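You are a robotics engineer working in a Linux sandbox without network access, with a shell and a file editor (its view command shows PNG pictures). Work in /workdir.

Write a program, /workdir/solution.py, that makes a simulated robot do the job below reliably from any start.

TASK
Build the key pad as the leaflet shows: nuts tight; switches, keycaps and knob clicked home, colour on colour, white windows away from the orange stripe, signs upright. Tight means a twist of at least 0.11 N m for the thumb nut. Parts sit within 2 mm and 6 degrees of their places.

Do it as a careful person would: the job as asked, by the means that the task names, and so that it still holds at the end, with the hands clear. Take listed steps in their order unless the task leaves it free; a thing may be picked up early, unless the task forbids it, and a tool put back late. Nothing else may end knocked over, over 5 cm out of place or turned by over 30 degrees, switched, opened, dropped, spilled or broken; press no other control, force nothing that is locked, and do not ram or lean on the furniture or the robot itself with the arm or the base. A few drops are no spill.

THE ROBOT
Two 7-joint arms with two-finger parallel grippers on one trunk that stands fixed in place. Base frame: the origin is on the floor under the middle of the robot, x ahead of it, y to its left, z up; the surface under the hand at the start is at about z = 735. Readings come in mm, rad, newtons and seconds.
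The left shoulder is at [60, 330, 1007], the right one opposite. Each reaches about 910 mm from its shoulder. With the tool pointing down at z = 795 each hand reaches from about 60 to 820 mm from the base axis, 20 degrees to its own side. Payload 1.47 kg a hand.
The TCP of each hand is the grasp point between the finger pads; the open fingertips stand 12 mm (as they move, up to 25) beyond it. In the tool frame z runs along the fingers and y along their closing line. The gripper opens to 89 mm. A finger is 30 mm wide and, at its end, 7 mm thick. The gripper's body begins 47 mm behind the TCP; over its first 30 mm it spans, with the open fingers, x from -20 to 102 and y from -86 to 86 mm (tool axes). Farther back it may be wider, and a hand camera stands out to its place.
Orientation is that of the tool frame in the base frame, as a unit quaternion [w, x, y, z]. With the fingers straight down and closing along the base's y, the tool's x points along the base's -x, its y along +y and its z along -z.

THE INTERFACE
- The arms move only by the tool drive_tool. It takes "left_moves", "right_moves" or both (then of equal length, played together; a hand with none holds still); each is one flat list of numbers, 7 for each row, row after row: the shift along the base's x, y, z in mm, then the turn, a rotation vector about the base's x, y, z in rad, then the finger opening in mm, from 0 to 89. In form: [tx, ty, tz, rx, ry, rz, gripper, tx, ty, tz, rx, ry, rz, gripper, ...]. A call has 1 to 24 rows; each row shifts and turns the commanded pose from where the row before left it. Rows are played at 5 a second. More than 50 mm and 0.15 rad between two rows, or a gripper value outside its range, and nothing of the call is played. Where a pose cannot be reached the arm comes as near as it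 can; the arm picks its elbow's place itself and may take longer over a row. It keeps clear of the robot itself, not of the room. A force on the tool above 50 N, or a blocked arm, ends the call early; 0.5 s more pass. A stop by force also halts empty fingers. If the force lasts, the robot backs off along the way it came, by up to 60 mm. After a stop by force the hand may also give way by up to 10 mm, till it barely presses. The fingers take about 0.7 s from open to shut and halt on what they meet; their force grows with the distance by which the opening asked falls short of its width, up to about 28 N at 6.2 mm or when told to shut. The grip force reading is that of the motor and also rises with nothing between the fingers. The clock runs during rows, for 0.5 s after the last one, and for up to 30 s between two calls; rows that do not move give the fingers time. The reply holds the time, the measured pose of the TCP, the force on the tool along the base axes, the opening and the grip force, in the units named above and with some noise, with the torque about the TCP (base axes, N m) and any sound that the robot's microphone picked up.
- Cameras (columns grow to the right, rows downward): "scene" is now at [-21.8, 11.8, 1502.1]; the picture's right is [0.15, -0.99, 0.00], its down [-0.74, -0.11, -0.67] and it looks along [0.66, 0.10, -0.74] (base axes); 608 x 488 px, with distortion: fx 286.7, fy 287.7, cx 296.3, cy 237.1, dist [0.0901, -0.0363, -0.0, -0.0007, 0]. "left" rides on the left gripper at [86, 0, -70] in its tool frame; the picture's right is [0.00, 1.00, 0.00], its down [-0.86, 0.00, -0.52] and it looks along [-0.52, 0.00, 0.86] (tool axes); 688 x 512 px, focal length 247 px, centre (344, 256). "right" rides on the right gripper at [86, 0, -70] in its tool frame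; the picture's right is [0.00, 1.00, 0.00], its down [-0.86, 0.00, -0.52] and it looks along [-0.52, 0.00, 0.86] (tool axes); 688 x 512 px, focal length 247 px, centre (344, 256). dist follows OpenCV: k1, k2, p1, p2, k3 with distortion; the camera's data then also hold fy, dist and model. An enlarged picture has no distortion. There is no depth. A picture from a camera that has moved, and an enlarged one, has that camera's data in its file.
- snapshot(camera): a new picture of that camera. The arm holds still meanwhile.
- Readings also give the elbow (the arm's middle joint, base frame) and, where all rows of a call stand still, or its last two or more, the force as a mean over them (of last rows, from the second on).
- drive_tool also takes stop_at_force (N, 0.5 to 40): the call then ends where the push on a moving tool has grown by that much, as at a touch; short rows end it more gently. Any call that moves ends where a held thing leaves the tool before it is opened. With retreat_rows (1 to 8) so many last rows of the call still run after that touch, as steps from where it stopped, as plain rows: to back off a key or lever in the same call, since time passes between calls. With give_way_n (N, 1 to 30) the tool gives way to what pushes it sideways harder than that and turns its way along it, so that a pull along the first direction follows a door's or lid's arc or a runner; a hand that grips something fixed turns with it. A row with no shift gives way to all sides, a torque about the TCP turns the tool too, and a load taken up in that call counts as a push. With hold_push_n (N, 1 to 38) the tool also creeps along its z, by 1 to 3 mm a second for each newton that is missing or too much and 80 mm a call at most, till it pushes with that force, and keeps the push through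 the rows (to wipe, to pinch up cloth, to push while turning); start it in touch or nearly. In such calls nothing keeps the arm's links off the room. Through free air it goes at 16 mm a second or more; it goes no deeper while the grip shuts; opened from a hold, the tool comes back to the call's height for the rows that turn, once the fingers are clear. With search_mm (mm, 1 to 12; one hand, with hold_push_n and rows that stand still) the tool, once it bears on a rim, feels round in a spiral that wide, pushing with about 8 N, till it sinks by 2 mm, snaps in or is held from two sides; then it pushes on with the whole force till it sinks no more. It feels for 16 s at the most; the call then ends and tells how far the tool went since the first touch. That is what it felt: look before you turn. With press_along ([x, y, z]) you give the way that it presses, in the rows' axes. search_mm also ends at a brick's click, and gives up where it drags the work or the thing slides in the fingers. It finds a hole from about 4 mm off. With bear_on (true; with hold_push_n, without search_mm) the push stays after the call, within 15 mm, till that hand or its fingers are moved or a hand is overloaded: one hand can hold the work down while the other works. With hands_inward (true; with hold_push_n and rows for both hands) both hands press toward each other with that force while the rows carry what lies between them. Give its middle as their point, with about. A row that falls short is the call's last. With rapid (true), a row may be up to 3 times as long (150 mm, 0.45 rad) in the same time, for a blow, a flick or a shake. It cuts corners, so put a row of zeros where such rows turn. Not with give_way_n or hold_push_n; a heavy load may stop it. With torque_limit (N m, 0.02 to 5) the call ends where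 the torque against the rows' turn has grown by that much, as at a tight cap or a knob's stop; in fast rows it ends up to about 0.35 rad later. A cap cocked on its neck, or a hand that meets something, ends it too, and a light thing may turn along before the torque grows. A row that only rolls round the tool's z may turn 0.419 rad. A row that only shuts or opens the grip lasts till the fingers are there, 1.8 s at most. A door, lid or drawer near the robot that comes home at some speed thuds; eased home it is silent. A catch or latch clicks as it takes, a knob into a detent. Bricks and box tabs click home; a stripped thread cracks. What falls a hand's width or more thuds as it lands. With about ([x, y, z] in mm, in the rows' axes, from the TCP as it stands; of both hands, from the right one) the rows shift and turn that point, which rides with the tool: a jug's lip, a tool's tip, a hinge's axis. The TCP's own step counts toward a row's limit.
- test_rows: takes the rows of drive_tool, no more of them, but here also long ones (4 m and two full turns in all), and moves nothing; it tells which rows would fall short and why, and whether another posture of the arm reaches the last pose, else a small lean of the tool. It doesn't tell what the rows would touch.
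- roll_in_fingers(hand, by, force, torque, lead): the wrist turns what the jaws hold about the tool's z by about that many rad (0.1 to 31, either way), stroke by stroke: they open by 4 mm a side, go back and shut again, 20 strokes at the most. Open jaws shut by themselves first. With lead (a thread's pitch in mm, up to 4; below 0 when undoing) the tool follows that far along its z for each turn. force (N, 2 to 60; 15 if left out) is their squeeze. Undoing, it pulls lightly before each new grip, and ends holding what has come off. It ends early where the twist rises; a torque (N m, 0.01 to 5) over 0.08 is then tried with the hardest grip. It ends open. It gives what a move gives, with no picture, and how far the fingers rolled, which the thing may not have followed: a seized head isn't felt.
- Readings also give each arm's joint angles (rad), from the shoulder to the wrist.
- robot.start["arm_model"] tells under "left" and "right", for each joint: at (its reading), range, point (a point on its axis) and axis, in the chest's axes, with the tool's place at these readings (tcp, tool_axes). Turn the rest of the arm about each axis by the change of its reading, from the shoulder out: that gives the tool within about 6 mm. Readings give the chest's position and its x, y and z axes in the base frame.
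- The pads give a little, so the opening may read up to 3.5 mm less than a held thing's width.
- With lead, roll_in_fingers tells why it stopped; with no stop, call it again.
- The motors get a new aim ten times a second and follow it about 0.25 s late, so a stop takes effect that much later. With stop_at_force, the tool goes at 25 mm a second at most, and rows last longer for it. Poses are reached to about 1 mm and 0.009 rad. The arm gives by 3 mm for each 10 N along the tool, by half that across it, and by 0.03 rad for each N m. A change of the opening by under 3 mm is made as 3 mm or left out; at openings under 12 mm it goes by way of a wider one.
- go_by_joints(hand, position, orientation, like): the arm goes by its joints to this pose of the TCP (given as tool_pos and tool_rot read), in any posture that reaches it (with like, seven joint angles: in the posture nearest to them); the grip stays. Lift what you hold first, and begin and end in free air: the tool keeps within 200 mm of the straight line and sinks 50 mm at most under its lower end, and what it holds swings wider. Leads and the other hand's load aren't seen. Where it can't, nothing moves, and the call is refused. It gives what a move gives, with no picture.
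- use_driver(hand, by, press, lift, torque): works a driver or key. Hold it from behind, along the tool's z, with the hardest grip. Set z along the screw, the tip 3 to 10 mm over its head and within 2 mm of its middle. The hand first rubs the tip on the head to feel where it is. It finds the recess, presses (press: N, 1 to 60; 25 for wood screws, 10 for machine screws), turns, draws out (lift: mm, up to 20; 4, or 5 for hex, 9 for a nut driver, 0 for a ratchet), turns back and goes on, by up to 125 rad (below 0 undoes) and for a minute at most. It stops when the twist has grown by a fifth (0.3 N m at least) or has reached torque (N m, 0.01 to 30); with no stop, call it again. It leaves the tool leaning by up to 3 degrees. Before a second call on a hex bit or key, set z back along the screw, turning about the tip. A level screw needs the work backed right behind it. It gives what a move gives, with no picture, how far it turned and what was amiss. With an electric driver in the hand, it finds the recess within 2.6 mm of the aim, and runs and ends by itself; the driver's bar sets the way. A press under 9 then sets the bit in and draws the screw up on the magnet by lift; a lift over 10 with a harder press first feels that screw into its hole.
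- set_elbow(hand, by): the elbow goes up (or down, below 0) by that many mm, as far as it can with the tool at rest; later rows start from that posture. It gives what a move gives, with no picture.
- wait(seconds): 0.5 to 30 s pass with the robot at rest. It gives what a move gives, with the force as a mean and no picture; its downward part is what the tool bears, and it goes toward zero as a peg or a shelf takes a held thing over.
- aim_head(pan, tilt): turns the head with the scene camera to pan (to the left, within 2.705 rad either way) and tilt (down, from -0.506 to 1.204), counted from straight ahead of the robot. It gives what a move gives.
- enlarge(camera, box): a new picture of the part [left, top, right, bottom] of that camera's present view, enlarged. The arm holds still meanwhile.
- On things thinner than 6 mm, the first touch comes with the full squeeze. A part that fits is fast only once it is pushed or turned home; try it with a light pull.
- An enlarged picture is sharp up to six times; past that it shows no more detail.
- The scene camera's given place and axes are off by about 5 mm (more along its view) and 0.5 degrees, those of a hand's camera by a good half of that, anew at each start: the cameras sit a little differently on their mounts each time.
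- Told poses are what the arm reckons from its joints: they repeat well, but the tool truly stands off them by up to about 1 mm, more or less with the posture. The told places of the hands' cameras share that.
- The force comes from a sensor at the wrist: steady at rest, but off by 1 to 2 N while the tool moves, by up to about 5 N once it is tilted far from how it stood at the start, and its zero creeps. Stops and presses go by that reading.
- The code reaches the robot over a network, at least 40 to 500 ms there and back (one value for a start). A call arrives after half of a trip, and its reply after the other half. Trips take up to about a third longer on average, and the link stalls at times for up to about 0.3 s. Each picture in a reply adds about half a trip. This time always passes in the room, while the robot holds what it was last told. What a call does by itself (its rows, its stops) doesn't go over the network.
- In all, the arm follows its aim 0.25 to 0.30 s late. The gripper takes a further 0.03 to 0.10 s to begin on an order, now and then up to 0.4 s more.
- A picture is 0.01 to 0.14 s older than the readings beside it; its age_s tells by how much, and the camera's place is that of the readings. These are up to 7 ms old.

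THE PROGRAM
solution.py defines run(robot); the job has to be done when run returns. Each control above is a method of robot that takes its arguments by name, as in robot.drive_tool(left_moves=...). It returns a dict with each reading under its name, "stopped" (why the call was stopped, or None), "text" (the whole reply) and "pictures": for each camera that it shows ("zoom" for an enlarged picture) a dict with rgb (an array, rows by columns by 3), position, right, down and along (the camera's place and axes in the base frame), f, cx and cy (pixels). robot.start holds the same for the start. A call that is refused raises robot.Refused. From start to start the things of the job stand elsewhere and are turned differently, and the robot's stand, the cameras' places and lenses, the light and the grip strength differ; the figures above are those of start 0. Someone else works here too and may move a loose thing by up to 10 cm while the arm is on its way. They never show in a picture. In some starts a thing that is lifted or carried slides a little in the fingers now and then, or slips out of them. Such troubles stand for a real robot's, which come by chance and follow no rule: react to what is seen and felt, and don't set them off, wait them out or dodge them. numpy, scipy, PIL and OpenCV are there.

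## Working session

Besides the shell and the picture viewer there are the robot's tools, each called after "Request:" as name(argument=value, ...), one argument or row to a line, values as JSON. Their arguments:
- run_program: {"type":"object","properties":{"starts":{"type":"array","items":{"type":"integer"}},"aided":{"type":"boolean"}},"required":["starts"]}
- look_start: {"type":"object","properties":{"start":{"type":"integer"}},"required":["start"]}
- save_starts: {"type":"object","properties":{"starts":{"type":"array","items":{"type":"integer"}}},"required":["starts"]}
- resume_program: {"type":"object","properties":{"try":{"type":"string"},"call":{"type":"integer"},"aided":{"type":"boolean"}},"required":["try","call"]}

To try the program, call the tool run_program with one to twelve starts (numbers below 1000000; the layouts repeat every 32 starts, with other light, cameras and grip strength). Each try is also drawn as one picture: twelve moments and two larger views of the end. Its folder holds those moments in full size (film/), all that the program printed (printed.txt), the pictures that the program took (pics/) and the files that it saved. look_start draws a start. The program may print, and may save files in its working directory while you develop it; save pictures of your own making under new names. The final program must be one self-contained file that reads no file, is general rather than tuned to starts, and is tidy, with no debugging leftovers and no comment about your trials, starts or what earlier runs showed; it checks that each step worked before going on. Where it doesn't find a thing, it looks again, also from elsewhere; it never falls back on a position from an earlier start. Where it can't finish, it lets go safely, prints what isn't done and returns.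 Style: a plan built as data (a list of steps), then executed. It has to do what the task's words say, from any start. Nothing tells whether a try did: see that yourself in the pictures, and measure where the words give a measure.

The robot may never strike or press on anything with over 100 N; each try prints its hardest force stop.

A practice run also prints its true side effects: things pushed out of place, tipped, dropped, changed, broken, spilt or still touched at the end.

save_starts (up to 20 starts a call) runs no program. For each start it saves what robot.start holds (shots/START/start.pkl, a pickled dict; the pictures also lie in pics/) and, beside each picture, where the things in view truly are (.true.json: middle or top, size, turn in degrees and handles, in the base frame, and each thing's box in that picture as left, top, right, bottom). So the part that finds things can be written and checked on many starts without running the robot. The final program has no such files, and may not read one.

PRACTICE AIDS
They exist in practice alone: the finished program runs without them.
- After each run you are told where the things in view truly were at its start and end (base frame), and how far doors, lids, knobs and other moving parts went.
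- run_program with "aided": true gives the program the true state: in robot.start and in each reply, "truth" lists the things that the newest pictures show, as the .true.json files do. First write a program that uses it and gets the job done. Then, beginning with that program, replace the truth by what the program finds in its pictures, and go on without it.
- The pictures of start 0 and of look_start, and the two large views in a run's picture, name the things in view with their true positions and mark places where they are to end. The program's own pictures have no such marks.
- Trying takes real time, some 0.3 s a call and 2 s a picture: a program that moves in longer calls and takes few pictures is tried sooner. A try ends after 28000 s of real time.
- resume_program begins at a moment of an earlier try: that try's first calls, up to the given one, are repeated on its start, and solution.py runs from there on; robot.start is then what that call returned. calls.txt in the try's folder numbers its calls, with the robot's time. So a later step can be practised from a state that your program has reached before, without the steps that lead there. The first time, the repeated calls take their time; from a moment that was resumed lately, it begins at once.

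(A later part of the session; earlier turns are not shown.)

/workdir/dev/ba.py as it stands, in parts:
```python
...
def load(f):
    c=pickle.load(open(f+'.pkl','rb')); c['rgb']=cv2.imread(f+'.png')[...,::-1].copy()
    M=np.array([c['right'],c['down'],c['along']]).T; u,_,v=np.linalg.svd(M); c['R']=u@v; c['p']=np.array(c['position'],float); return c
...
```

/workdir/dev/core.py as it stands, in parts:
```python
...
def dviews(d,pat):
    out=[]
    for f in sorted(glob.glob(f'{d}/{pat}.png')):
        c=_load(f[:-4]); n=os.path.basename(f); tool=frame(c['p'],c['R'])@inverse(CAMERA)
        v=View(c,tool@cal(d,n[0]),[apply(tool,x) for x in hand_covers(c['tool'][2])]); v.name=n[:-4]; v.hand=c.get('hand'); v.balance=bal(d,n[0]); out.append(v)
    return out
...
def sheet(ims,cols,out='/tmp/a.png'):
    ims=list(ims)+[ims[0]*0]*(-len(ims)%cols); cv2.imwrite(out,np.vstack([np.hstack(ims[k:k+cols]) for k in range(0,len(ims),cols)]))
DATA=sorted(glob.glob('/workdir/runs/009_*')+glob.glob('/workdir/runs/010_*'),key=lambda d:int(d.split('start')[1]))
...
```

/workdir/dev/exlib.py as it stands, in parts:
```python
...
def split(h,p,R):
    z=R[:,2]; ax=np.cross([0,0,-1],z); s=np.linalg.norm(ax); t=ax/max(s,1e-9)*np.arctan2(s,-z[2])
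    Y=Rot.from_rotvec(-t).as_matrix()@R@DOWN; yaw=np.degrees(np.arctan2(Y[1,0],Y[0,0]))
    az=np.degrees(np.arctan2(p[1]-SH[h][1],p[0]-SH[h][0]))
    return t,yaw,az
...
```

```bash
cd /workdir && cat src/c_models.py src/d_view.py dev/core.py
```

```text
# ---------------------------------------------------------------- the parts
# A part's x runs along the pad and its y away from the orange stripe. Its z counts from its foot,
# a switch's from its flange.

PITCH = 19.05
KEYS = {"green": (-46 + 3 * PITCH, 16), "yellow": (-46 + 2 * PITCH, 16), "orange": (-46 + PITCH, 16),
        "red": (-46, 16), "pink": (-46 + 2.5 * PITCH, -16), "purple": (-46 + 1.5 * PITCH, -16),
        "blue": (-46 + 0.5 * PITCH, -16)}
STUDS = [(-74, 0), (74, 0)]
SHAFT = (43, 0)
FOAM_HOLES = [(x, -37.5) for x in (-60, -20, 20, 60)] + [(x, -82.5) for x in (-40, 0, 40)]
FOAM_TOP, TRAY_FLOOR = 14.0, 4.0
BOARD_SEAT, PLATE_SEAT, PLATE_TOP, CAP_SEAT, KNOB_SEAT = 19.9, 21.5, 26.4, 32.5, 29.0
SIGNS = {
    "red": ("light", [[(-2.25, -2.4), (0, -3.55), (2.25, -2.4), (2.25, 2.1), (-2.25, 2.1)]]),
    "orange": ("light", [[(0, -2.2), (0, 2.2), (-3.1, 0)], [(3.1, -2.2), (3.1, 2.2), (0, 0)]]),
    "yellow": ("dark", [[(-1.85, -2.55), (2.4, 0), (-1.85, 2.55)]]),
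    "green": ("light", [[(-3.1, -2.2), (0, 0), (-3.1, 2.2)], [(0, -2.2), (3.1, 0), (0, 2.2)]]),
    "blue": ("light", [[(-2.9, -1.2), (-0.95, -1.2), (-0.95, 1.2), (-2.9, 1.2)],
                       [(-0.95, -1.2), (1.8, -2.9), (1.8, 2.9), (-0.95, 1.2)]]),
    "purple": ("light", [[(-2.7, -0.5), (2.7, -0.5), (0, 2.9)], [(-2.7, -2.5), (2.7, -2.5), (2.7, -1.3), (-2.7, -1.3)]]),
    "pink": ("dark", [[(-2.55, 2.05), (0, -2.7), (2.55, 2.05)]]),
}


def switch_shape(colour):
    s = Shape(0.8, colour)
    s.barrel([(2.1, -7.65), (3.7, -6.25), (3.7, -4.5)], "dark", sides=12)
    s.block([(11.0, -4.5), (13.82, -2.6), (13.82, 0)], "grey")
    s.block([(15.65, 0), (11.38, 6.38)], colour)
    s.block([(5.7, 6.38), (5.7, 9.1), (3.5, 10.3)], colour, weight=0.6)
    return s.mark(rectangle(0, 4.46, 8.2, 2.33), 6.38, "light").done()


def cap_shape(colour):
    s = Shape(0.8, colour).block([(17.6, 0), (12.9, 12.2)], colour)
    paint, outlines = SIGNS[colour]
    for outline in outlines:
        s.mark(np.array(outline), 12.2, paint, weight=0.5)
    return s.done()


def nut_shape():
    s = Shape(1.2, "brass").barrel([(12, 0), (12, 3)], "brass", weight=0.3).barrel([(18.8, 3), (18.8, 12)], "brass")
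    return s.mark(circle(0, 0, 5.7), 12, "dark").done()


def knob_shape():
    return Shape(1.4, "grey").barrel([(21.6, 0), (21.6, 17.4)], "grey").done()


def board_shape():
    s = Shape(2.0, "green").slab(rectangle(0, 0, 168, 56), 0, 1.6, "green")
    for x, y in KEYS.values():
        s.mark(rectangle(x, y, 14.8, 14.8), 1.6, "light", 0.5).mark(rectangle(x, y, 13.2, 13.2), 1.6, "green", 0.5)
        s.mark(circle(x, y, 5, 12), 1.6, "any", 0.5)
    for stud in STUDS:
        s.mark(circle(*stud, 6, 16), 1.6, "any")
    s.block([(12, 1.6), (12, 4.3)], "grey", SHAFT)
    return s.barrel([(6, 4.3), (6, 20.3), (4.2, 21.6)], "grey", SHAFT, 16).done()


def plate_shape():
    s = Shape(2.0, "dark").slab(rectangle(0, 0, 168, 56), 0, 4.9, "dark")
    for colour, (x, y) in KEYS.items():
        s.mark(rectangle(x, y, 14.4, 14.4), 4.9, "any", 0.4)
        s.mark(rectangle(x, np.sign(y) * 26.05, 10.4, 2.8), 4.9, colour, 2.0)
    for stud in STUDS:
        s.mark(circle(*stud, 5.8, 16), 4.9, "any", 0.5)
    return s.mark(rectangle(*SHAFT, 14.4, 14.4), 4.9, "any", 0.4).done()


def base_shape():
    s = Shape(2.5, "dark").slab(rectangle(0, 0, 175.5, 71.8), 0, 14.4, "dark", 0.4)
    s.mark(rectangle(0, -32.8, 160.3, 4.4), 14.4, "orange", 1.5).slab(rectangle(0, 0, 120, 9), 14.4, BOARD_SEAT, "dark")
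    for stud in STUDS:
        s.barrel([(13.7, 14.4), (13.7, BOARD_SEAT)], "brass", stud)
        s.barrel([(5.1, BOARD_SEAT), (5.1, 32.3), (3.2, 34.2)], "grey", stud, 16)
    return s.done()


def tray_shape(rails, foam):
    s = Shape(5.0, "light").slab(rectangle(0, 0, 202, 232), 0, TRAY_FLOOR, "light", 0)
    for sx, sy in product((-1, 1), repeat=2):
        s.slab(rectangle(0, 0, 3, 15) @ rot_z(-45 * sx * sy)[:2, :2] + (99 * sx, 114 * sy), 0, 13, "light", 0)
    for side in (-1, 1):
        s.slab(rectangle(102.6 * side, 0, 3, 218), 0, 13, "light").slab(rectangle(0, 117.6 * side, 188, 3), 0, 13, "light")
    for rail in rails:
        s.slab(rectangle(*rail), TRAY_FLOOR, 16, "dark")
    if foam:
        s.slab(rectangle(0, -60, 159.3, 74.8), TRAY_FLOOR, FOAM_TOP, "dark")
        for hole in FOAM_HOLES:
            s.mark(circle(*hole, 4.7, 12), FOAM_TOP, "any", 0.5)
    return s.done()


def leaflet_shape():
    sheet = Shape(8.0).slab(rectangle(0, 148.5, 420, 297), -3, 0, "light")
    return Shape(8.0, "light").add(sheet, frame((0, 0, 3), turn((1, 0, 0), 60.5))).done()


# ---------------------------------------------------------------- the hand, in the tool's frame

CAMERA = frame((85.85, 0, -70.14), np.array([[0, 1, 0], [-0.856, 0, -0.517], [-0.517, 0, 0.856]]).T)
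OPEN = 89.0
FINGER_HALF = 15.5


def tip(width):
    """How far the fingertips stand beyond the TCP at an opening."""
    return float(np.interp(width, [0, 20, 40, 60, 75, 89], [24.4, 25.2, 23.9, 21.1, 17.3, 12.2]))


def hand_boxes(width):
    """Boxes (low corner, high corner): plate, rib, knuckle and link of a finger, then the body."""
    y, z = width / 2, tip(width)
    return np.array([[(-FINGER_HALF, y, z - 39), (FINGER_HALF, y + 7, z)], [(-9, y + 7, z - 45), (9, y + 14, z - 11)],
                     [(-15, y, z - 56), (15, y + 20, z - 36)], [(-15, y + 5, -56), (15, y + 42, z - 50)],
                     [(-38, 0, -170), (38, 75, -50)], [(38, 0, -95), (102, 30, -47)], [(-60, 0, -300), (60, 60, -170)]])


def hand_covers(width):
    """The corners of those boxes that stand in the hand camera's picture."""
    grown = hand_boxes(width)[:5] + np.array([[-1.0], [1.0]])
    grown[4, 0, 2] = -62
    return [np.array(list(product(*box.T))) * [1, side, 1] for box in grown for side in (-1, 1)]


def finger_outline():
    """The lines along which the camera sees the wide open fingers stand out."""
    s, facing = Shape(1.0), unit([1, 0, -1])
    for side in (-1, 1):
        for a, b in [((15.4, 51.3, 8.4), (15.4, 51.3, -2.6)), ((15.4, 47.2, 10.45), (15.4, 50.3, 10.45)),
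                     ((11, 44.4, 11.67), (-10, 44.4, 11.67)), ((-15.15, 44.4, 5.5), (-15.15, 44.4, -17.5))]:
            s.edge(np.array(a) * [1, side, 1], np.array(b) * [1, side, 1], facing, facing, False, 1.0)
    s.mark(rectangle(0, 0, 30, 89), 0, "any", 0).done().middle = CAMERA[:3, 3]
    return s


# ---------------------------------------------------------------- pictures

def chroma(rgb):
    """Hue (degrees), saturation and brightness."""
    red, green, blue = np.moveaxis(rgb, -1, 0)
    bright = rgb.max(-1)
    a, b = (red - (green + blue) / 2) / (bright + 12), 0.866 * (green - blue) / (bright + 12)
    return np.degrees(np.arctan2(b, a)), np.hypot(a, b), bright


def colour_balance(view):
    """The gains that give the wooden table in this view its usual colour."""
    rgb = view.rgb[view.clear > 0].astype(np.float32)
    hue, saturation, bright = chroma(rgb)
    wood = np.median(rgb[(np.abs(hue - 33) < 12) & (np.abs(saturation - 0.52) < 0.17) & (bright > 60)], axis=0)
    return (np.array([1.4, 1.0, 0.52]) * wood[1] / wood).astype(np.float32)


class View:
    """A picture with the camera's true place, and with what the hand covers masked out."""

    def __init__(self, picture, pose, covers=(), balance=1.0):
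        self.rgb, self.pose, self.eye, self.balance = picture["rgb"], pose, pose[:3, 3], balance
        self.f, self.centre = picture["f"], np.array([picture["cx"], picture["cy"]]) - 0.5
        self.size = np.array(self.rgb.shape[1::-1])
        self.tone = cv2.GaussianBlur(np.sqrt(self.rgb.astype(np.float32) + 4) * 16, (0, 0), 0.9)
        self.clear = np.zeros(self.rgb.shape[:2], np.uint8)
        self.clear[3:-3, 3:-3] = 1
        for corners in covers:
            self.cover(corners)

    def cover(self, corners):
        outline = np.clip(self.project(corners), -2e4, 2e4).astype(np.int32)
        cv2.fillConvexPoly(self.clear, cv2.convexHull(outline), 0)

    @cached_property
    def paints(self):
        """How well each pixel fits each of the PAINTS, from -100 to 100."""
        hue, saturation, bright = chroma(cv2.GaussianBlur(self.rgb.astype(np.float32), (0, 0), 1.0) * self.balance)
        blur = 1 + np.square(25 / (bright + 1))
        fits = [np.exp(-0.5 * (np.square(wrap(hue - h) / dh) + np.square((saturation - s) / ds)) / blur)
                for h, dh, s, ds in TINTS.values()]
        off_grey = np.square(saturation) + 0.03 - 0.34 * saturation * np.cos(np.radians(hue - 42))
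        fits = np.array([np.exp(-0.5 * off_grey / 0.11 ** 2 / blur)] + fits, np.float32)
        share = fits / (fits.sum(0) + 0.03)
        light = np.clip((bright - 55) / 40, 0, 1)
        layers = [0 * light + 0.5, share[0] * light, np.maximum(share[0], bright < 35) * (1 - light),
                  np.minimum(share[0], 0.6), *share[1:]]
        return (np.array(layers) * 200 - 100).astype(np.int8)

    def project(self, points):
        local = (points - self.eye) @ self.pose[:3, :3]
        return local[..., :2] / np.maximum(local[..., 2:], 1.0) * self.f + self.centre

    def ray(self, pixel):
        return unit(self.pose[:3, :3] @ np.r_[(pixel - self.centre) / self.f, 1])

    def scale(self, point):
        """Pixels to the mm at a point."""
        return self.f / max((point - self.eye) @ self.pose[:3, 2], 1.0)

    def cells(self, pixels):
        cell = np.clip(np.rint(pixels), 0, self.size - 1).astype(int)
        return cell[..., 1], cell[..., 0]

    def sees(self, points):
        return self.clear[self.cells(self.project(points))] > 0

    def trace(self, shape, pose, reach, slip):
        """The picture's edges within reach (mm) of the shape's: points, pixels, normals, strengths."""
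        index = shape.seen_edges(apply(inverse(pose), self.eye))
        index = index[self.sees(apply(pose, shape.points[index]))]
        points = apply(pose, shape.points[index])
        if len(index) < 4:
            return index[:0], np.zeros((0, 2)), np.zeros((0, 2)), np.zeros(0)
        scale, pixels = self.scale(points.mean(0)), self.project(points)
        along = unit(self.project(points + 0.01 * shape.tangents[index] @ pose[:3, :3].T) - pixels)
        normals, pixels = along[:, ::-1] * [1, -1], pixels + slip * scale
        span = max(2, round(reach * scale))
        steps = np.arange(-span - 2, span + 3)
        grid = (pixels[:, None, None] + normals[:, None, None] * steps[:, None, None]
                + along[:, None, None] * np.array([[-1.5], [0], [1.5]])).reshape(len(index), -1, 2).astype(np.float32)
        tones = cv2.remap(self.tone, grid, None, cv2.INTER_LINEAR, borderMode=cv2.BORDER_REPLICATE)
        tones = tones.reshape(len(index), len(steps), 3, 3)
        rise = np.linalg.norm((tones[:, 2:] - tones[:, :-2]).mean(2), axis=2)
        before, here, after = rise[:, :-2], rise[:, 1:-1], rise[:, 2:]
        peaks = (here >= before) & (here > after) & (here > 4)
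        best = np.where(peaks, np.sqrt(here) * np.exp(-(steps[2:-2] / span) ** 2), 0).argmax(1)
        pick = np.arange(len(index)), best
        bend = np.minimum(before[pick] - 2 * here[pick] + after[pick], -1e-6)
        offset = steps[best + 2] + np.clip(0.5 * (before[pick] - after[pick]) / bend, -1, 1)
        return index, pixels + normals * offset[:, None], normals, np.minimum(here[pick] / 15, 1) * peaks[pick]


# ---------------------------------------------------------------- fitting

FREE = (10, 10, 10, 30, 30, 30)
FLAT = (10, 10, 1.0, 0.3, 0.3, 30)


def nudged(pose, step, pivot):
    """The pose shifted by step[:3] and turned by step[3:] about one of its own points."""
    axes = rot(step[3:]) @ pose[:3, :3]
    return frame(apply(pose, pivot) + step[:3] - axes @ pivot, axes)


def refine(shape, pose, views, reaches, leeway=FREE, axes=np.eye(3), slip=0.4):
    """Fits a pose to the edges in the views. Gives the pose and the share of its edges that were found.

    leeway tells how far it may stray along (mm) and about (degrees) the given axes. Each view may
    slip a little on its own, as the arm's readings do.
    """
    count = len(views)
    prior = np.eye(6 + 2 * count) / np.r_[leeway[:3], np.radians(leeway[3:]), [slip if count > 1 else 1e-3] * 2 * count][:, None]
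    prior[:6, :6] = prior[:6, :6] @ np.kron(np.eye(2), axes.T)
    state, start, found, total = np.zeros(len(prior)), pose, 0.0, 0.0
    for reach in reaches:
        traces = [view.trace(shape, pose, reach, state[6 + 2 * k:8 + 2 * k]) for k, view in enumerate(views)]
        for _ in range(3):
            lhs = prior.T @ prior
            rhs, found, total = -lhs @ state, 0.0, 0.0
            for k, (view, (index, pixels, normals, strengths)) in enumerate(zip(views, traces)):
                if len(index) == 0:
                    continue
                points = apply(pose, shape.points[index])
                scale, now = view.scale(points.mean(0)), view.project(points)
                miss = np.sum((pixels - now) / scale * normals, 1) - normals @ state[6 + 2 * k:8 + 2 * k]
                pull = np.c_[normals, -np.sum(normals * (now - view.centre), 1) / view.f] @ view.pose[:3, :3].T
                pull *= (view.f / scale / ((points - view.eye) @ view.pose[:3, 2]))[:, None]
                rows = np.zeros((len(index), len(state)))
                rows[:, :3], rows[:, 3:6] = pull, np.cross(points - apply(pose, shape.middle), pull)
                rows[:, 6 + 2 * k:8 + 2 * k] = normals
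                noise = np.hypot(0.15, 0.6 / scale)
                trust = shape.weights[index] * strengths
                weights = trust / (1 + (miss / max(reach / 3, noise)) ** 2) ** 2 / (2 * noise) ** 2
                lhs, rhs = lhs + rows.T @ (rows * weights[:, None]), rhs + rows.T @ (weights * miss)
                found += trust @ np.exp(-0.5 * (miss / (1.5 * noise)) ** 2)
                total += shape.weights[index].sum()
            state += np.linalg.solve(lhs, rhs)
            pose = nudged(start, state[:6], shape.middle)
    return pose, found / max(total, 12.0)


import sys,glob,os,pickle,json,time; sys.path.insert(0,'/workdir/dev')
for _f in sorted(glob.glob('/workdir/src/[a-z]_*.py')): exec(compile(open(_f).read(),_f,'exec'))
from ba import load as _load
np.set_printoptions(precision=2,suppress=True,linewidth=170)
def q2R(q): return Rotation.from_quat([q[1],q[2],q[3],q[0]]).as_matrix()
CAM=frame((85.85,0,-70.14),np.array([[0,1,0],[-.856,0,-.517],[-.517,0,.856]]).T)
_cal={}
def cal(d,n):
    if (d,n) not in _cal:
        V=[View(_load(f'{d}/G{n}89_{k}'),CAMERA) for k in(-1,1)]
        T,sc=refine(finger_outline(),np.eye(4),V,(4,2.5,1.5,1,.6,.5),(3,3,3,.15,.15,.15),slip=1e-3); _cal[d,n]=inverse(T)@CAMERA,sc
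    return _cal[d,n][0]
_bal={}
def bal(d,n):
    if (d,n) not in _bal: _bal[d,n]=colour_balance(View(_load(f'{d}/{n}00a'),CAMERA,hand_covers(89)))
    return _bal[d,n]
PAL=np.array([(0,0,0),(230,230,230),(50,50,50),(128,128,128),(100,140,170),(0,110,110),(0,0,255),(0,120,255),(0,230,230),(0,200,0),(255,0,0),(200,0,150),(200,150,255)],np.uint8)
def labels(v):
    p=v.paints.copy(); p[3]=-100; return PAL[p.argmax(0)]*v.clear[...,None]
def dviews(d,pat):
    out=[]
    for f in sorted(glob.glob(f'{d}/{pat}.png')):
        c=_load(f[:-4]); n=os.path.basename(f); tool=frame(c['p'],c['R'])@inverse(CAMERA)
        v=View(c,tool@cal(d,n[0]),[apply(tool,x) for x in hand_covers(c['tool'][2])]); v.name=n[:-4]; v.hand=c.get('hand'); v.balance=bal(d,n[0]); out.append(v)
    return out
def draw(v,shape,pose,crop=None,size=240,text=None,im=None):
    idx=shape.seen_edges(apply(inverse(pose),v.eye)); X=apply(pose,shape.points[idx]); u=v.project(X)[v.sees(X)]
    im=v.rgb[...,::-1].copy() if im is None else im
    if crop:
        m=v.project(apply(pose,shape.middle)); r=crop*v.scale(apply(pose,shape.middle)); z=size/2/r
        im=cv2.warpAffine(im,np.array([[z,0,size/2-z*m[0]],[0,z,size/2-z*m[1]]]),(size,size),flags=cv2.INTER_CUBIC); u=(u-m)*z+size/2
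    for q in u: cv2.circle(im,tuple((q*16).astype(int)),11,(0,255,0),-1,cv2.LINE_AA,4)
    if text: cv2.putText(im,text,(3,13),0,.42,(0,0,0),3); cv2.putText(im,text,(3,13),0,.42,(0,255,255),1)
    return im
def sheet(ims,cols,out='/tmp/a.png'):
    ims=list(ims)+[ims[0]*0]*(-len(ims)%cols); cv2.imwrite(out,np.vstack([np.hstack(ims[k:k+cols]) for k in range(0,len(ims),cols)]))
DATA=sorted(glob.glob('/workdir/runs/009_*')+glob.glob('/workdir/runs/010_*'),key=lambda d:int(d.split('start')[1]))
def pose_str(T): return f'{T[:3,3].round(1)} tilt {tilt_of(T):.1f} yaw {yaw_of(T):.1f}'
```

```bash
cd /workdir && cat dev/exlib.py dev/exc.py dev/ex6.py dev/kin.py; ls runs/010_start10; python3 -c "
import json;t=json.load(open('runs/010_start10/truth.json'));print(type(t)); print(json.dumps(t)[:2500])"
```

```text
import numpy as np, cv2, time, pickle
from scipy.spatial.transform import Rotation as Rot
def q2R(q): return Rot.from_quat([q[1],q[2],q[3],q[0]]).as_matrix()
def R2q(R):
    x,y,z,w=Rot.from_matrix(R).as_quat(); return [w,x,y,z]
DOWN=np.diag([-1.,1,-1])
def Rz(a): return Rot.from_rotvec([0,0,np.radians(a)]).as_matrix()
def Ry(a): return Rot.from_rotvec([0,np.radians(a),0]).as_matrix()
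def Rx(a): return Rot.from_rotvec([np.radians(a),0,0]).as_matrix()
class B:
    def __init__(s,robot):
        s.r=robot; s.last=robot.start
        s.p={h:np.array(robot.start[h+'_tool_pos'],float) for h in('left','right')}
        s.R={h:q2R(robot.start[h+'_tool_rot']) for h in('left','right')}
        s.g={h:min(89,robot.start[h+'_gripper_width']) for h in('left','right')}
    def upd(s,o):
        s.last=o; return o
    def sync(s,h):
        s.p[h]=np.array(s.last[h+'_tool_pos'],float); s.R[h]=q2R(s.last[h+'_tool_rot'])
    def go(s,h,p=None,R=None,g=None,step=45,rs=0.14,hold=0,**kw):
        p=s.p[h] if p is None else np.array(p,float); R=s.R[h] if R is None else R
        g=s.g[h] if g is None else g
        d=p-s.p[h]; rv=Rot.from_matrix(R@s.R[h].T).as_rotvec()
        n=int(max(1,np.ceil(np.linalg.norm(d)/step),np.ceil(np.linalg.norm(rv)/rs)))
        rows=[list(d/n)+list(rv/n)+[g]]*n+[[0]*6+[g]]*hold
        s.g[h]=g
        while rows:
            o=s.upd(s.r.drive_tool(**{h+'_moves':[float(x) for r in rows[:24] for x in r]},**kw)); rows=rows[24:]
            if o['stopped']:
                print('STOPPED',o['stopped'][:70]); s.sync(h); return o
        s.p[h]=p; s.R[h]=R
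        return o
def proj(c,P):
    d=np.array(P,float)-c['position']; z=d@c['along']
    return np.stack([c['cx']+c['f']*(d@c['right'])/z, c['cy']+c['f']*(d@c['down'])/z],-1)
def handcam(b,h):
    R=q2R(b.last[h+'_tool_rot']); p=np.array(b.last[h+'_tool_pos'])
    return dict(position=p+R@[86,0,-70],right=R@[0,1,0],down=R@[-.8565,0,-.5162],along=R@[-.5162,0,.8565],f=247.4,cx=344,cy=256)
def zoom(b,h,P,k,name=None):
    u,v=proj(handcam(b,h),P); w,hh=344/k,256/k
    u=np.clip(u,w,688-w); v=np.clip(v,hh,512-hh)
    o=b.r.enlarge(camera=h,box=[float(u-w),float(v-hh),float(u+w),float(v+hh)])
    z=o['pictures']['zoom']
    if name: cv2.imwrite(name+'.png',z['rgb'][...,::-1]); pickle.dump(z,open(name+'.pkl','wb'))
    return z
SH={'left':np.array([60,330,1007.]),'right':np.array([60,-330,1007.])}
def pose(yaw,tilt=0,taz=0):
    """yaw about z from DOWN, then tool z leaned by tilt toward azimuth taz"""
    return Rot.from_rotvec(np.radians(tilt)*np.array([np.sin(np.radians(taz)),-np.cos(np.radians(taz)),0])).as_matrix()@Rz(yaw)@DOWN
def split(h,p,R):
    z=R[:,2]; ax=np.cross([0,0,-1],z); s=np.linalg.norm(ax); t=ax/max(s,1e-9)*np.arctan2(s,-z[2])
    Y=Rot.from_rotvec(-t).as_matrix()@R@DOWN; yaw=np.degrees(np.arctan2(Y[1,0],Y[0,0]))
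    az=np.degrees(np.arctan2(p[1]-SH[h][1],p[0]-SH[h][0]))
    return t,yaw,az
def goto(b,h,p=None,R=None,g=None,step=45,rs=0.14,fix=0,**kw):
    b.sync(h); p0,R0=b.p[h],b.R[h]
    p=p0 if p is None else np.array(p,float); R=R0 if R is None else R
    g=b.g[h] if g is None else g; b.g[h]=g
    t0,y0,a0=split(h,p0,R0); t1,y1,a1=split(h,p,R); sg=1 if h=='left' else -1
    c=a0+sg*(180+np.degrees(b.last[h+'_joint angles'][6])); y0+=360*round((c-y0)/360)
    c=a1+sg*180; y1+=360*round((c-y1)/360)
    n=int(max(1,np.ceil(np.linalg.norm(p-p0)/step),np.ceil((np.radians(abs(y1-y0))+np.linalg.norm(t1-t0))/rs)))
    rows=[]; Rp=R0
    for i in range(1,n+1):
        Rn=Rot.from_rotvec(t0+(t1-t0)*i/n).as_matrix()@Rz(y0+(y1-y0)*i/n)@DOWN
        rows.append(list((p-p0)/n)+list(Rot.from_matrix(Rn@Rp.T).as_rotvec())+[g]); Rp=Rn
    while rows:
        o=b.upd(b.r.drive_tool(**{h+'_moves':[float(x) for r in rows[:24] for x in r]},**kw)); rows=rows[24:]
        if o['stopped']: print('STOPPED',o['stopped'][:70]); break
    b.sync(h)
    if fix and not o['stopped']: return goto(b,h,p,R,g,fix=fix-1)
    return o
def rel(b,h,d=(0,0,0),rv=(0,0,0),g=None,n=1,hold=0,**kw):
    g=b.g[h] if g is None else g; b.g[h]=g
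    rows=[[x/n for x in list(d)+list(rv)]+[g]]*n+[[0]*6+[g]]*hold
    o=b.upd(b.r.drive_tool(**{h+'_moves':[float(x) for r in rows for x in r]},**kw)); b.sync(h); return o
def st(b,h,tag=''):
    o=b.last; print(tag,'p',o[h+'_tool_pos'],'F',o[h+'_wrist_force'],'T',o[h+'_ft_torque'],'w',o[h+'_gripper_width'],'gf',o[h+'_grasp_force'],'stop',(o['stopped'] or '')[:60],{k:v for k,v in o.items() if not k.startswith(('left','right','chest','head','stopped')) and k not in('text','truth','pictures')})
def shot(b,h,P,k,name):
    if k==1: o=b.r.snapshot(camera=h); z=o['pictures'][h]
    else: z=zoom(b,h,P,k)
    z=dict(z); z['tool']=(b.last[h+'_tool_pos'],b.last[h+'_tool_rot'],b.last[h+'_gripper_width']); z['hand']=h
    cv2.imwrite(name+'.png',z['rgb'][...,::-1]); pickle.dump({k:v for k,v in z.items() if k!='rgb'},open(name+'.pkl','wb')); return z
def view(b,h,P,yaw,tilt,dist,off=20,**kw):
    """camera sees P at dist, off degrees above its axis; tilt leans the tool in its own xz plane (+ = camera up)"""
    R=pose(yaw,tilt,yaw+180)
    a=np.radians(31.1-off); ray=R@np.array([-np.sin(a),0,np.cos(a)])
    return goto(b,h,np.array(P)-ray*dist-R@[86,0,-70],R,**kw)
def tipz(w): return np.interp(w,[0,20,40,60,89],[24.4,25.3,23.9,21.1,12.2])
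def tr(b,name,k=0):
    return [t for t in b.truth if name in t['name']][k]
def near(b,name,P):
    c=[t for t in b.truth if name in t['name']]
    if not c: return None
    t=min(c,key=lambda t:np.linalg.norm(np.array(t['centre'][:2])-P[:2])); return {k:t[k] for k in('name','centre','yaw','tilt','foot_top_z')}
def look(b,h,name,P=None,k=1):
    z=shot(b,h,P,k,name)
def snap(b,h):
    o=b.r.snapshot(camera=h); b.truth=o['truth']; return o
def say(o): print('   >>',[l for l in o['text'].split('\n') if not l.startswith(('left','right','chest','head','time'))])
L,R='left','right'
def begin(robot):
    b=B(robot); b.truth=robot.start.get('truth')
    return b
def run(robot):
    b=B(robot); T={t['name']+str(t['centre'][0]):t for t in robot.start['truth']}; import json
    def go(h,p,R,g=None): goto(b,h,p,R,g); rel(b,h,hold=0)
    for h,y,yaw in(('left',200,60),('right',-200,-60)):
        n=h[0].upper(); go(h,[450,y,900],pose(yaw),89)
        shot(b,h,0,1,f'G{n}89')
        for s in(-1,1): shot(b,h,b.p[h]+b.R[h]@[8,s*50,0],3,f'G{n}89_{s}')
        go(h,None,None,24); rel(b,h,hold=2); shot(b,h,b.p[h]+b.R[h]@[8,0,5],3,f'G{n}24')
    go('right',[400,-330,1000],pose(-90),89)
    def station(h,i,P,yaw,tilt,dist,tiles):
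        view(b,h,P,yaw,tilt,dist,off=16,g=89); rel(b,h); n=f'{h[0].upper()}{i:02d}'; shot(b,h,P,1,n+'a')
        for k,d in enumerate(tiles): shot(b,h,np.array(P)+[*d,0],2.2,n+f't{k}')
    Q=[(-110,0),(110,0)]
    station('left',0,[660,130,740],130,20,350,Q); station('left',1,[660,430,740],130,20,350,Q)
    station('left',2,[660,430,740],235,20,350,Q); station('left',3,[660,130,740],215,20,350,Q)
    t=[t for t in T.values() if 'key switch' in t['name']]; c=np.mean([x['centre'] for x in t],0)
    for i,(yaw,tilt,dy) in enumerate(((270,25,-50),(90,25,50))):
        view(b,'left',[min(c[0],680),c[1],745],yaw,tilt,230,off=15); rel(b,'left'); shot(b,'left',0,1,f'L{i+4:02d}a')
        for x in t: shot(b,'left',x['centre'],6,f'L{i+4:02d}sw_'+x['name'].split()[0])
    go('left',[400,400,1000],pose(90))
    station('right',0,[660,-70,740],-130,20,350,Q); station('right',1,[660,-70,740],-215,20,350,Q)
    t=[t for t in T.values() if 'keycap' in t['name'] or 'nut' in t['name']]; c=np.mean([x['centre'] for x in t],0)
    for i,(yaw,tilt) in enumerate(((-250,15),(-70,15))):
        view(b,'right',c,yaw,tilt,220,off=15); rel(b,'right'); shot(b,'right',0,1,f'R{i+2:02d}a')
        for k,x in enumerate(t[i::2]): shot(b,'right',x['centre'],6,f'R{i+2:02d}cap_'+x['name'].split()[0]+str(k))
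    json.dump(list(T.values()),open('truth.json','w'))
import numpy as np, pickle
from scipy.spatial.transform import Rotation as Rot
class Kin:
    def __init__(s,m,chest):
        s.q0=np.array(m['at']); s.pt=np.array(m['point'])+chest; s.ax=np.array(m['axis']); s.ax/=np.linalg.norm(s.ax,axis=1)[:,None]
        s.tcp=np.array(m['tcp'])+chest; s.R0=np.array(m['tool_axes']).T; s.rng=np.array(m['range'])
    def fk(s,q):
        R=np.eye(3); t=np.zeros(3); P=[];A=[]
        for i in range(7):
            p=R@s.pt[i]+t; a=R@s.ax[i]; P.append(p);A.append(a)
            Ri=Rot.from_rotvec(a*(q[i]-s.q0[i])).as_matrix(); R=Ri@R; t=Ri@(t-p)+p
        return R@s.tcp+t,R@s.R0,np.array(P),np.array(A)
    def ik(s,p,R,q,n=100):
        q=np.array(q,float)
        for _ in range(n):
            pp,RR,P,A=s.fk(q); e=np.r_[p-pp,300*Rot.from_matrix(R@RR.T).as_rotvec()]
            if np.linalg.norm(e)<.05: break
            J=np.vstack([np.cross(A,pp-P).T,300*A.T]); d=J.T@np.linalg.solve(J@J.T+100*np.eye(6),e)
            q=np.clip(q+d/max(1,abs(d).max()/.2),s.rng[:,0],s.rng[:,1])
        return q,np.linalg.norm(e)
if __name__=='__main__':
    st=pickle.load(open('shots/0/start.pkl','rb'))
    from exlib import *
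    np.set_printoptions(precision=2,suppress=True)
    for h,tg in(('left',[640,139,770]),('right',[620,-70,770])):
        k=Kin(st['arm_model'][h],np.array(st['chest position']))
        qs=np.linspace(-.05,3.1,300); d=[np.linalg.norm(k.fk(np.r_[k.q0[:3],x,k.q0[4:]])[2][4]-k.pt[0]) for x in qs]; print('max',max(d),qs[np.argmax(d)])
        for sg in(1,-1):
            q=k.q0
            for yaw in range(0,361,45):
                q,e=k.ik(np.array(tg),Rz(sg*yaw)@DOWN,q); print(h,sg*yaw,q,round(e,1))
GL24.pkl
GL24.png
GL89.pkl
GL89.png
GL89_-1.pkl
GL89_-1.png
GL89_1.pkl
GL89_1.png
GR24.pkl
GR24.png
GR89.pkl
GR89.png
GR89_-1.pkl
GR89_-1.png
GR89_1.pkl
GR89_1.png
L00a.pkl
L00a.png
L00t0.pkl
L00t0.png
L00t1.pkl
L00t1.png
L01a.pkl
L01a.png
L01t0.pkl
L01t0.png
L01t1.pkl
L01t1.png
L02a.pkl
L02a.png
L02t0.pkl
L02t0.png
L02t1.pkl
L02t1.png
L03a.pkl
L03a.png
L03t0.pkl
L03t0.png
L03t1.pkl
L03t1.png
L04a.pkl
L04a.png
L04sw_blue.pkl
L04sw_blue.png
L04sw_green.pkl
L04sw_green.png
L04sw_orange.pkl
L04sw_orange.png
L04sw_purple.pkl
L04sw_purple.png
L04sw_red.pkl
L04sw_red.png
L04sw_yellow.pkl
L04sw_yellow.png
L05a.pkl
L05a.png
L05sw_blue.pkl
L05sw_blue.png
L05sw_green.pkl
L05sw_green.png
L05sw_orange.pkl
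L05sw_orange.png
L05sw_purple.pkl
L05sw_purple.png
L05sw_red.pkl
L05sw_red.png
L05sw_yellow.pkl
L05sw_yellow.png
R00a.pkl
R00a.png
R00t0.pkl
R00t0.png
R00t1.pkl
R00t1.png
R01a.pkl
R01a.png
R01t0.pkl
R01t0.png
R01t1.pkl
R01t1.png
R02a.pkl
R02a.png
R02cap_blue3.pkl
R02cap_blue3.png
R02cap_red1.pkl
R02cap_red1.png
R02cap_thumb0.pkl
R02cap_thumb0.png
R02cap_yellow2.pkl
R02cap_yellow2.png
R03a.pkl
R03a.png
R03cap_green2.pkl
R03cap_green2.png
R03cap_orange1.pkl
R03cap_orange1.png
R03cap_thumb0.pkl
R03cap_thumb0.png
baL.pk
baR.pk
calls.txt
film
film.png
mountL.npy
mountR.npy
pics
printed.txt
solution.py
truth.json
<class 'list'>
[{"name": "key pad base", "centre": [661.0, 53.0, 752.0], "size": [176.0, 72.0, 34.0], "yaw": -100.0, "tilt": 0, "foot_top_z": [735.0, 769.0]}, {"name": "circuit board", "centre": [787.0, 270.0, 762.0], "size": [168.0, 56.0, 22.0], "yaw": -100.0, "tilt": 0, "foot_top_z": [751.0, 772.0]}, {"name": "switch plate", "centre": [714.0, -196.0, 753.0], "size": [168.0, 56.0, 5.0], "yaw": -100.0, "tilt": 0, "foot_top_z": [751.0, 756.0]}, {"name": "thumb nut", "centre": [576.0, -79.0, 745.0], "size": [19.0, 19.0, 12.0], "yaw": -108.0, "tilt": 0, "foot_top_z": [739.0, 751.0]}, {"name": "thumb nut", "centre": [647.0, -301.0, 741.0], "size": [19.0, 19.0, 12.0], "yaw": -58.0, "tilt": 0, "foot_top_z": [735.0, 747.0]}, {"name": "red key switch", "centre": [716.0, 285.0, 748.0], "size": [16.0, 16.0, 18.0], "yaw": -110.0, "tilt": 0, "foot_top_z": [739.0, 757.0]}, {"name": "red keycap", "centre": [608.0, -153.0, 745.0], "size": [18.0, 18.0, 12.0], "yaw": -100.0, "tilt": 0, "foot_top_z": [739.0, 751.0]}, {"name": "orange key switch", "centre": [618.0, 272.0, 749.0], "size": [16.0, 16.0, 18.0], "yaw": 56.0, "tilt": 3, "foot_top_z": [739.0, 758.0]}, {"name": "orange keycap",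 "centre": [580.0, -233.0, 745.0], "size": [18.0, 18.0, 12.0], "yaw": 111.0, "tilt": 0, "foot_top_z": [739.0, 751.0]}, {"name": "yellow key switch", "centre": [711.0, 247.0, 746.0], "size": [16.0, 16.0, 18.0], "yaw": -167.0, "tilt": 110, "foot_top_z": [736.0, 757.0]}, {"name": "yellow keycap", "centre": [567.0, -122.0, 745.0], "size": [18.0, 18.0, 12.0], "yaw": -100.0, "tilt": 0, "foot_top_z": [739.0, 751.0]}, {"name": "green key switch", "centre": [739.0, 415.0, 742.0], "size": [16.0, 16.0, 18.0], "yaw": -169.0, "tilt": 110, "foot_top_z": [732.0, 753.0]}, {"name": "green keycap", "centre": [600.0, -198.0, 745.0], "size": [18.0, 18.0, 12.0], "yaw": -100.0, "tilt": 0, "foot_top_z": [739.0, 751.0]}, {"name": "blue key switch", "centre": [625.0, 310.0, 747.0], "size": [16.0, 16.0, 18.0], "yaw": 154.0, "tilt": 45, "foot_top_z": [735.0, 759.0]}, {"name": "blue keycap", "centre": [682.0, -5.0, 755.0], "size": [18.0, 18.0, 12.0], "yaw": -150.0, "tilt": 0, "foot_top_z": [749.0, 762.0]}, {"name": "purple key switch", "centre": [688.0, 377.0, 747.0], "size": [16.0, 16.0, 18.0], "yaw": 157.0, "tilt": 62, "foot_top_z": [736.0, 758.0]}]
```

View /workdir/start0/pics/000_scene.png

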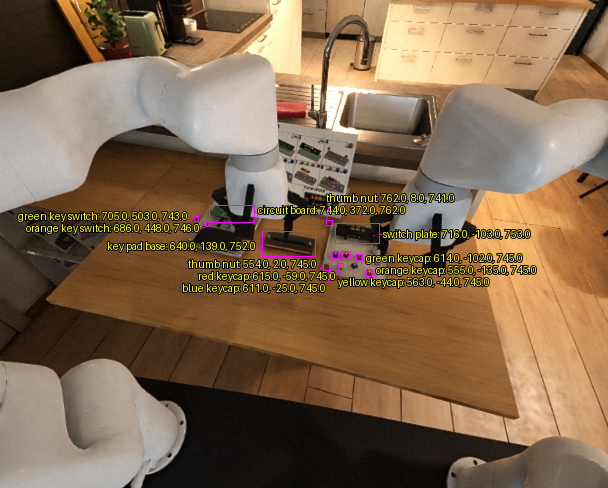

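```bash
cd /workdir && rm -f /tmp/a.png; cat > /tmp/t.py <<'E'
exec(open('/workdir/dev/core.py').read())
d=DATA[5]; print(d)
V=dviews(d,'[LR]0?a')
sheet([cv2.resize(v.rgb[...,::-1],None,fx=.8,fy=.8,interpolation=cv2.INTER_AREA) for v in V[:9]],3)
E
python3 /tmp/t.py
```

```text
/workdir/runs/010_start10
```

View /tmp/a.png

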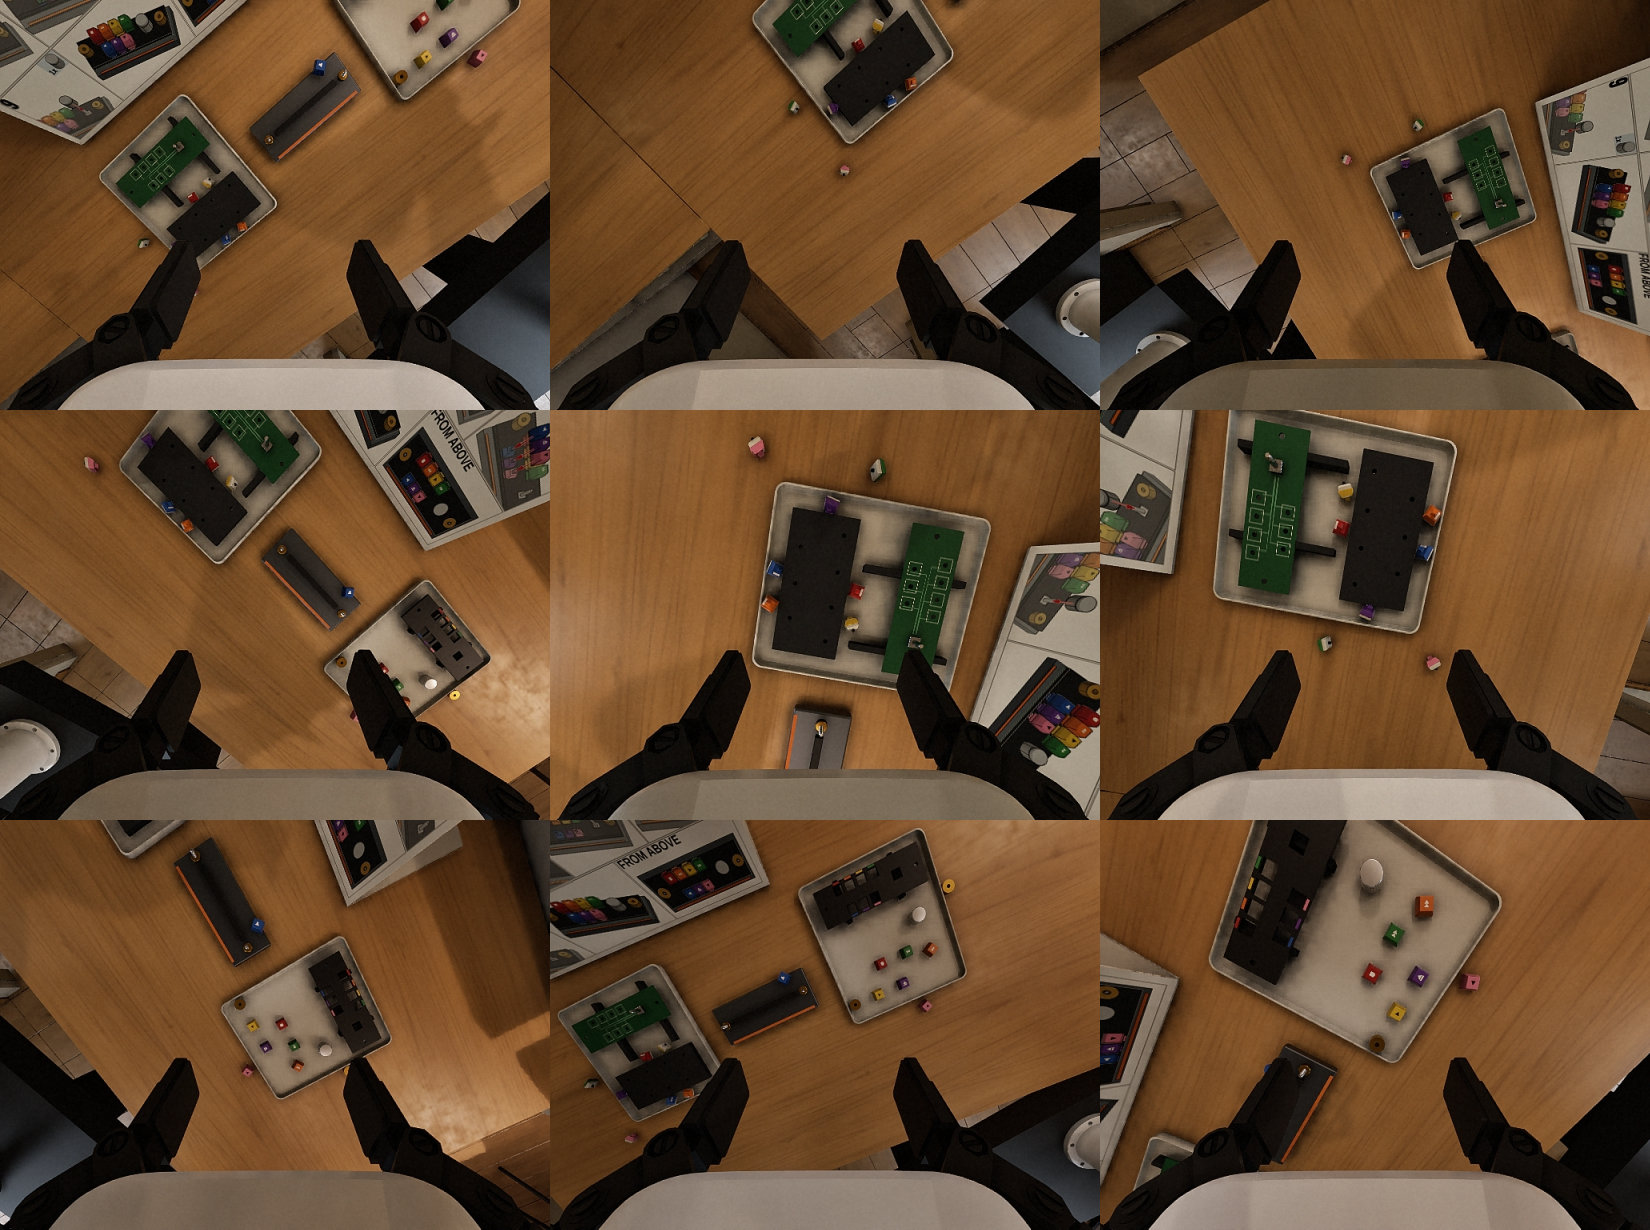

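```bash
cd /workdir; df -h . | tail -1; du -sh runs; ls runs/010_start10/pics | head -8; ls runs/010_start10/pics | wc -l; cat runs/010_start10/pics/$(ls runs/010_start10/pics | grep zoom | grep json | head -1); echo; head -c 900 runs/010_start10/calls.txt; echo; cat > /tmp/t.py <<'E'
import json,glob
for n in range(16):
    T={}
    for f in glob.glob(f'shots/{n}/pics/*.true.json'):
        t=json.load(open(f)); t=t if isinstance(t,list) else t.get('things',t)
        for x in t: T[x['name']+str(x['centre'])]=x
    print(n,[(x['name'].split()[-1],[int(c) for c in x['centre']],int(x['yaw']),x['tilt']) for x in T.values() if x['name'] in('key pad base','circuit board','switch plate')],[(x['name'],x['tilt']) for x in T.values() if x['tilt']>3 and 'key switch' not in x['name']])
E
python3 /tmp/t.py; cat dev/ex9.py
```

```text
/dev/vda        252G  2.1G   80G   3% /
665M	runs
000_left.json
000_left.png
000_right.json
000_right.png
000_scene.json
000_scene.png
003_left.json
003_left.png
104
{"position": [406.2, 125.4, 969.9], "right": [-0.8632, 0.5048, 0.0003], "down": [0.431, 0.7366, 0.5213], "along": [0.263, 0.45, -0.8534], "f": 742.0, "cx": 714.3, "cy": 28.8, "age_s": 0.05}
1 2.3 s drive_tool
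2 3.2 s drive_tool
3 3.4 s snapshot
4 3.7 s enlarge
5 4.1 s enlarge
6 5.5 s drive_tool
7 6.5 s drive_tool
8 7.8 s drive_tool
9 8.0 s enlarge
10 10.6 s drive_tool
11 11.5 s drive_tool
12 11.7 s snapshot
13 12.1 s enlarge
14 12.4 s enlarge
15 14.1 s drive_tool
16 15.0 s drive_tool
17 16.3 s drive_tool
18 16.5 s enlarge
19 18.4 s drive_tool
20 19.3 s drive_tool
21 22.4 s drive_tool
22 23.4 s drive_tool
23 23.6 s snapshot
24 23.9 s enlarge
25 24.2 s enlarge
26 26.5 s drive_tool
27 27.4 s drive_tool
28 27.6 s snapshot
29 27.9 s enlarge
30 28.3 s enlarge
31 32.7 s drive_tool
32 33.6 s drive_tool
33 33.9 s snapshot
34 34.2 s enlarge
35 34.5 s enlarge
36 37.5 s drive_tool
37 39.3 s drive_tool
38 39.5 s snapshot
39 39.8 s enlarge
40 40.1 s enlarge
41 43.0 s drive_tool
42 43.9 s drive_tool
43 44.1 s snapshot
44 44.4 s enlarge
45 44.8 s enlarge
46 45.1 s enlarge
47 45.4 s enlarge
0 [('base', [640, 139, 752], -95, 0), ('board', [744, 372, 762], -97, 0), ('plate', [716, -103, 753], -95, 0)] []
1 [('base', [601, 208, 752], -86, 0), ('board', [672, 497, 761], 94, 3), ('plate', [712, -20, 753], -86, 0)] []
2 [('base', [723, 153, 752], -94, 0), ('board', [824, 382, 762], -94, 0), ('plate', [803, -89, 753], -94, 0)] []
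3 [('base', [615, 252, 752], -88, 0), ('board', [693, 490, 762], -88, 0), ('plate', [718, 19, 753], -88, 0)] []
4 [('base', [609, 253, 752], -78, 0), ('board', [643, 502, 762], -78, 0), ('plate', [754, 44, 753], -78, 0)] []
5 [('base', [690, 148, 752], -86, 0), ('board', [756, 390, 762], -88, 0), ('plate', [801, -81, 753], -86, 0)] []
6 [('base', [694, 148, 752], -96, 0), ('board', [653, 503, 755], -6, 21), ('plate', [759, -95, 753], -95, 0)] [('circuit board', 21)]
7 [('base', [694, 143, 752], -99, 0), ('board', [815, 363, 762], -99, 0), ('plate', [753, -104, 753], -99, 0)] []
8 [('base', [631, 138, 752], -95, 0), ('board', [755, 463, 758], 127, 3), ('plate', [709, -105, 753], -95, 0)] []
9 [('base', [592, 129, 752], -86, 0), ('board', [660, 371, 762], -86, 0), ('plate', [706, -98, 753], -86, 0)] []
10 [('base', [661, 53, 752], -100, 0), ('board', [787, 270, 762], -100, 0), ('plate', [714, -196, 753], -100, 0)] []
11 [('base', [631, 118, 752], -94, 0), ('board', [733, 347, 762], -94, 0), ('plate', [710, -124, 753], -94, 0)] []
12 [('base', [633, 143, 752], -94, 0), ('board', [735, 372, 762], -94, 0), ('plate', [712, -98, 753], -94, 0)] []
13 [('base', [628, 121, 752], -91, 0), ('board', [715, 355, 762], -91, 0), ('plate', [722, -115, 753], -91, 0)] []
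14 [('base', [580, 59, 752], -92, 0), ('board', [672, 292, 762], -92, 0), ('plate', [669, -179, 753], -92, 0)] []
15 [('base', [644, 138, 752], -81, 0), ('board', [710, 468, 758], 151, 0), ('plate', [775, -80, 753], -81, 0)] []
def press(b,h,name,P,tag):
    for F in(5,10,15,22,30,38):
        o=rel(b,h,[0,0,-16],n=16,stop_at_force=F); st(b,h,f'{tag} {F}'); snap(b,h); print('    ',near(b,name,P))
        rel(b,h,[0,0,2])
def run(robot):
    o=robot.wait(seconds=0.5); robot.start.update({k:v for k,v in o.items() if k!='pictures'}); b=begin(robot); b.g[R]=29
    rel(b,R,[0,0,60],n=2); goto(b,R,[350,-330,1000],pose(-90))
    goto(b,L,[639,324,850],pose(83),26); goto(b,L,[639,324,777],None,26,fix=1); rel(b,L,g=5); st(b,L,'sw grip')
    rel(b,L,[0,0,60],n=2,hold=2); snap(b,L); t=near(b,'purple key sw',b.p[L]); print(t,b.p[L]); look(b,L,'s1',b.p[L]+[0,0,-24],5)
    P=np.array([454,17,765])
    goto(b,L,[454,17,830],pose(90)); goto(b,L,[454,17,797],fix=1);  look(b,L,'s2',P,5)
    o=rel(b,L,[0,0,-14],n=14,stop_at_force=3); st(b,L,'sw down'); look(b,L,'s3',P,5); snap(b,L); print(near(b,'purple key sw',P))
    rel(b,L,g=24); snap(b,L); print(near(b,'purple key sw',P)); look(b,L,'s4',P,5)
    rel(b,L,[0,0,18]); rel(b,L,g=0); press(b,L,'purple key sw',P,'press')
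    rel(b,L,[0,0,20],g=40); look(b,L,'s5',P,5); rel(b,L,[0,0,60],n=2)
    goto(b,L,[350,330,1000])
    goto(b,R,[575,-88,850],pose(32-180),28); goto(b,R,[575,-88,767],None,28,fix=1); rel(b,R,g=5); st(b,R,'cap grip')
    rel(b,R,[0,0,60],n=2,hold=2); snap(b,R); t=near(b,'purple keycap',b.p[R]); print(t,b.p[R]); look(b,R,'c1',b.p[R]+[0,0,-24],5)
    goto(b,R,[454,17,840],pose(-270)); goto(b,R,[454,17,805],fix=1);  look(b,R,'c2',P+[0,0,8],5)
    o=rel(b,R,[0,0,-14],n=14,stop_at_force=3); st(b,R,'cap down'); look(b,R,'c3',P+[0,0,8],5); snap(b,R); print(near(b,'purple keycap',P))
    rel(b,R,g=26); snap(b,R); print(near(b,'purple keycap',P))
    rel(b,R,[0,0,16]); rel(b,R,g=0); press(b,R,'purple keycap',P,'press')
    rel(b,R,[0,0,20],g=40); look(b,R,'c4',P+[0,0,8],5); rel(b,R,[0,0,60],n=2)
    P=np.array([470,-43,780])
    goto(b,R,[644,-152,850],pose(-95),32); look(b,R,'k0',[644,-152,748],6); goto(b,R,[644,-152,770],None,32,fix=1); rel(b,R,g=10); st(b,R,'knob grip')
    rel(b,R,[0,0,70],n=2,hold=2); snap(b,R); t=near(b,'knob',b.p[R]); print(t,b.p[R])
    goto(b,R,[470,-43,840],pose(-130)); goto(b,R,[470,-43,812],fix=1);  look(b,R,'k2',P,4)
    o=rel(b,R,[0,0,-20],n=20,stop_at_force=3); st(b,R,'knob down'); snap(b,R); print(near(b,'knob',P))
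    rel(b,R,g=32); snap(b,R); print(near(b,'knob',P))
    rel(b,R,[0,0,18]); rel(b,R,g=0); press(b,R,'knob',P,'press')
    rel(b,R,[0,0,30],g=40); look(b,R,'k3',P,4); rel(b,R,[0,0,60],n=2)
```

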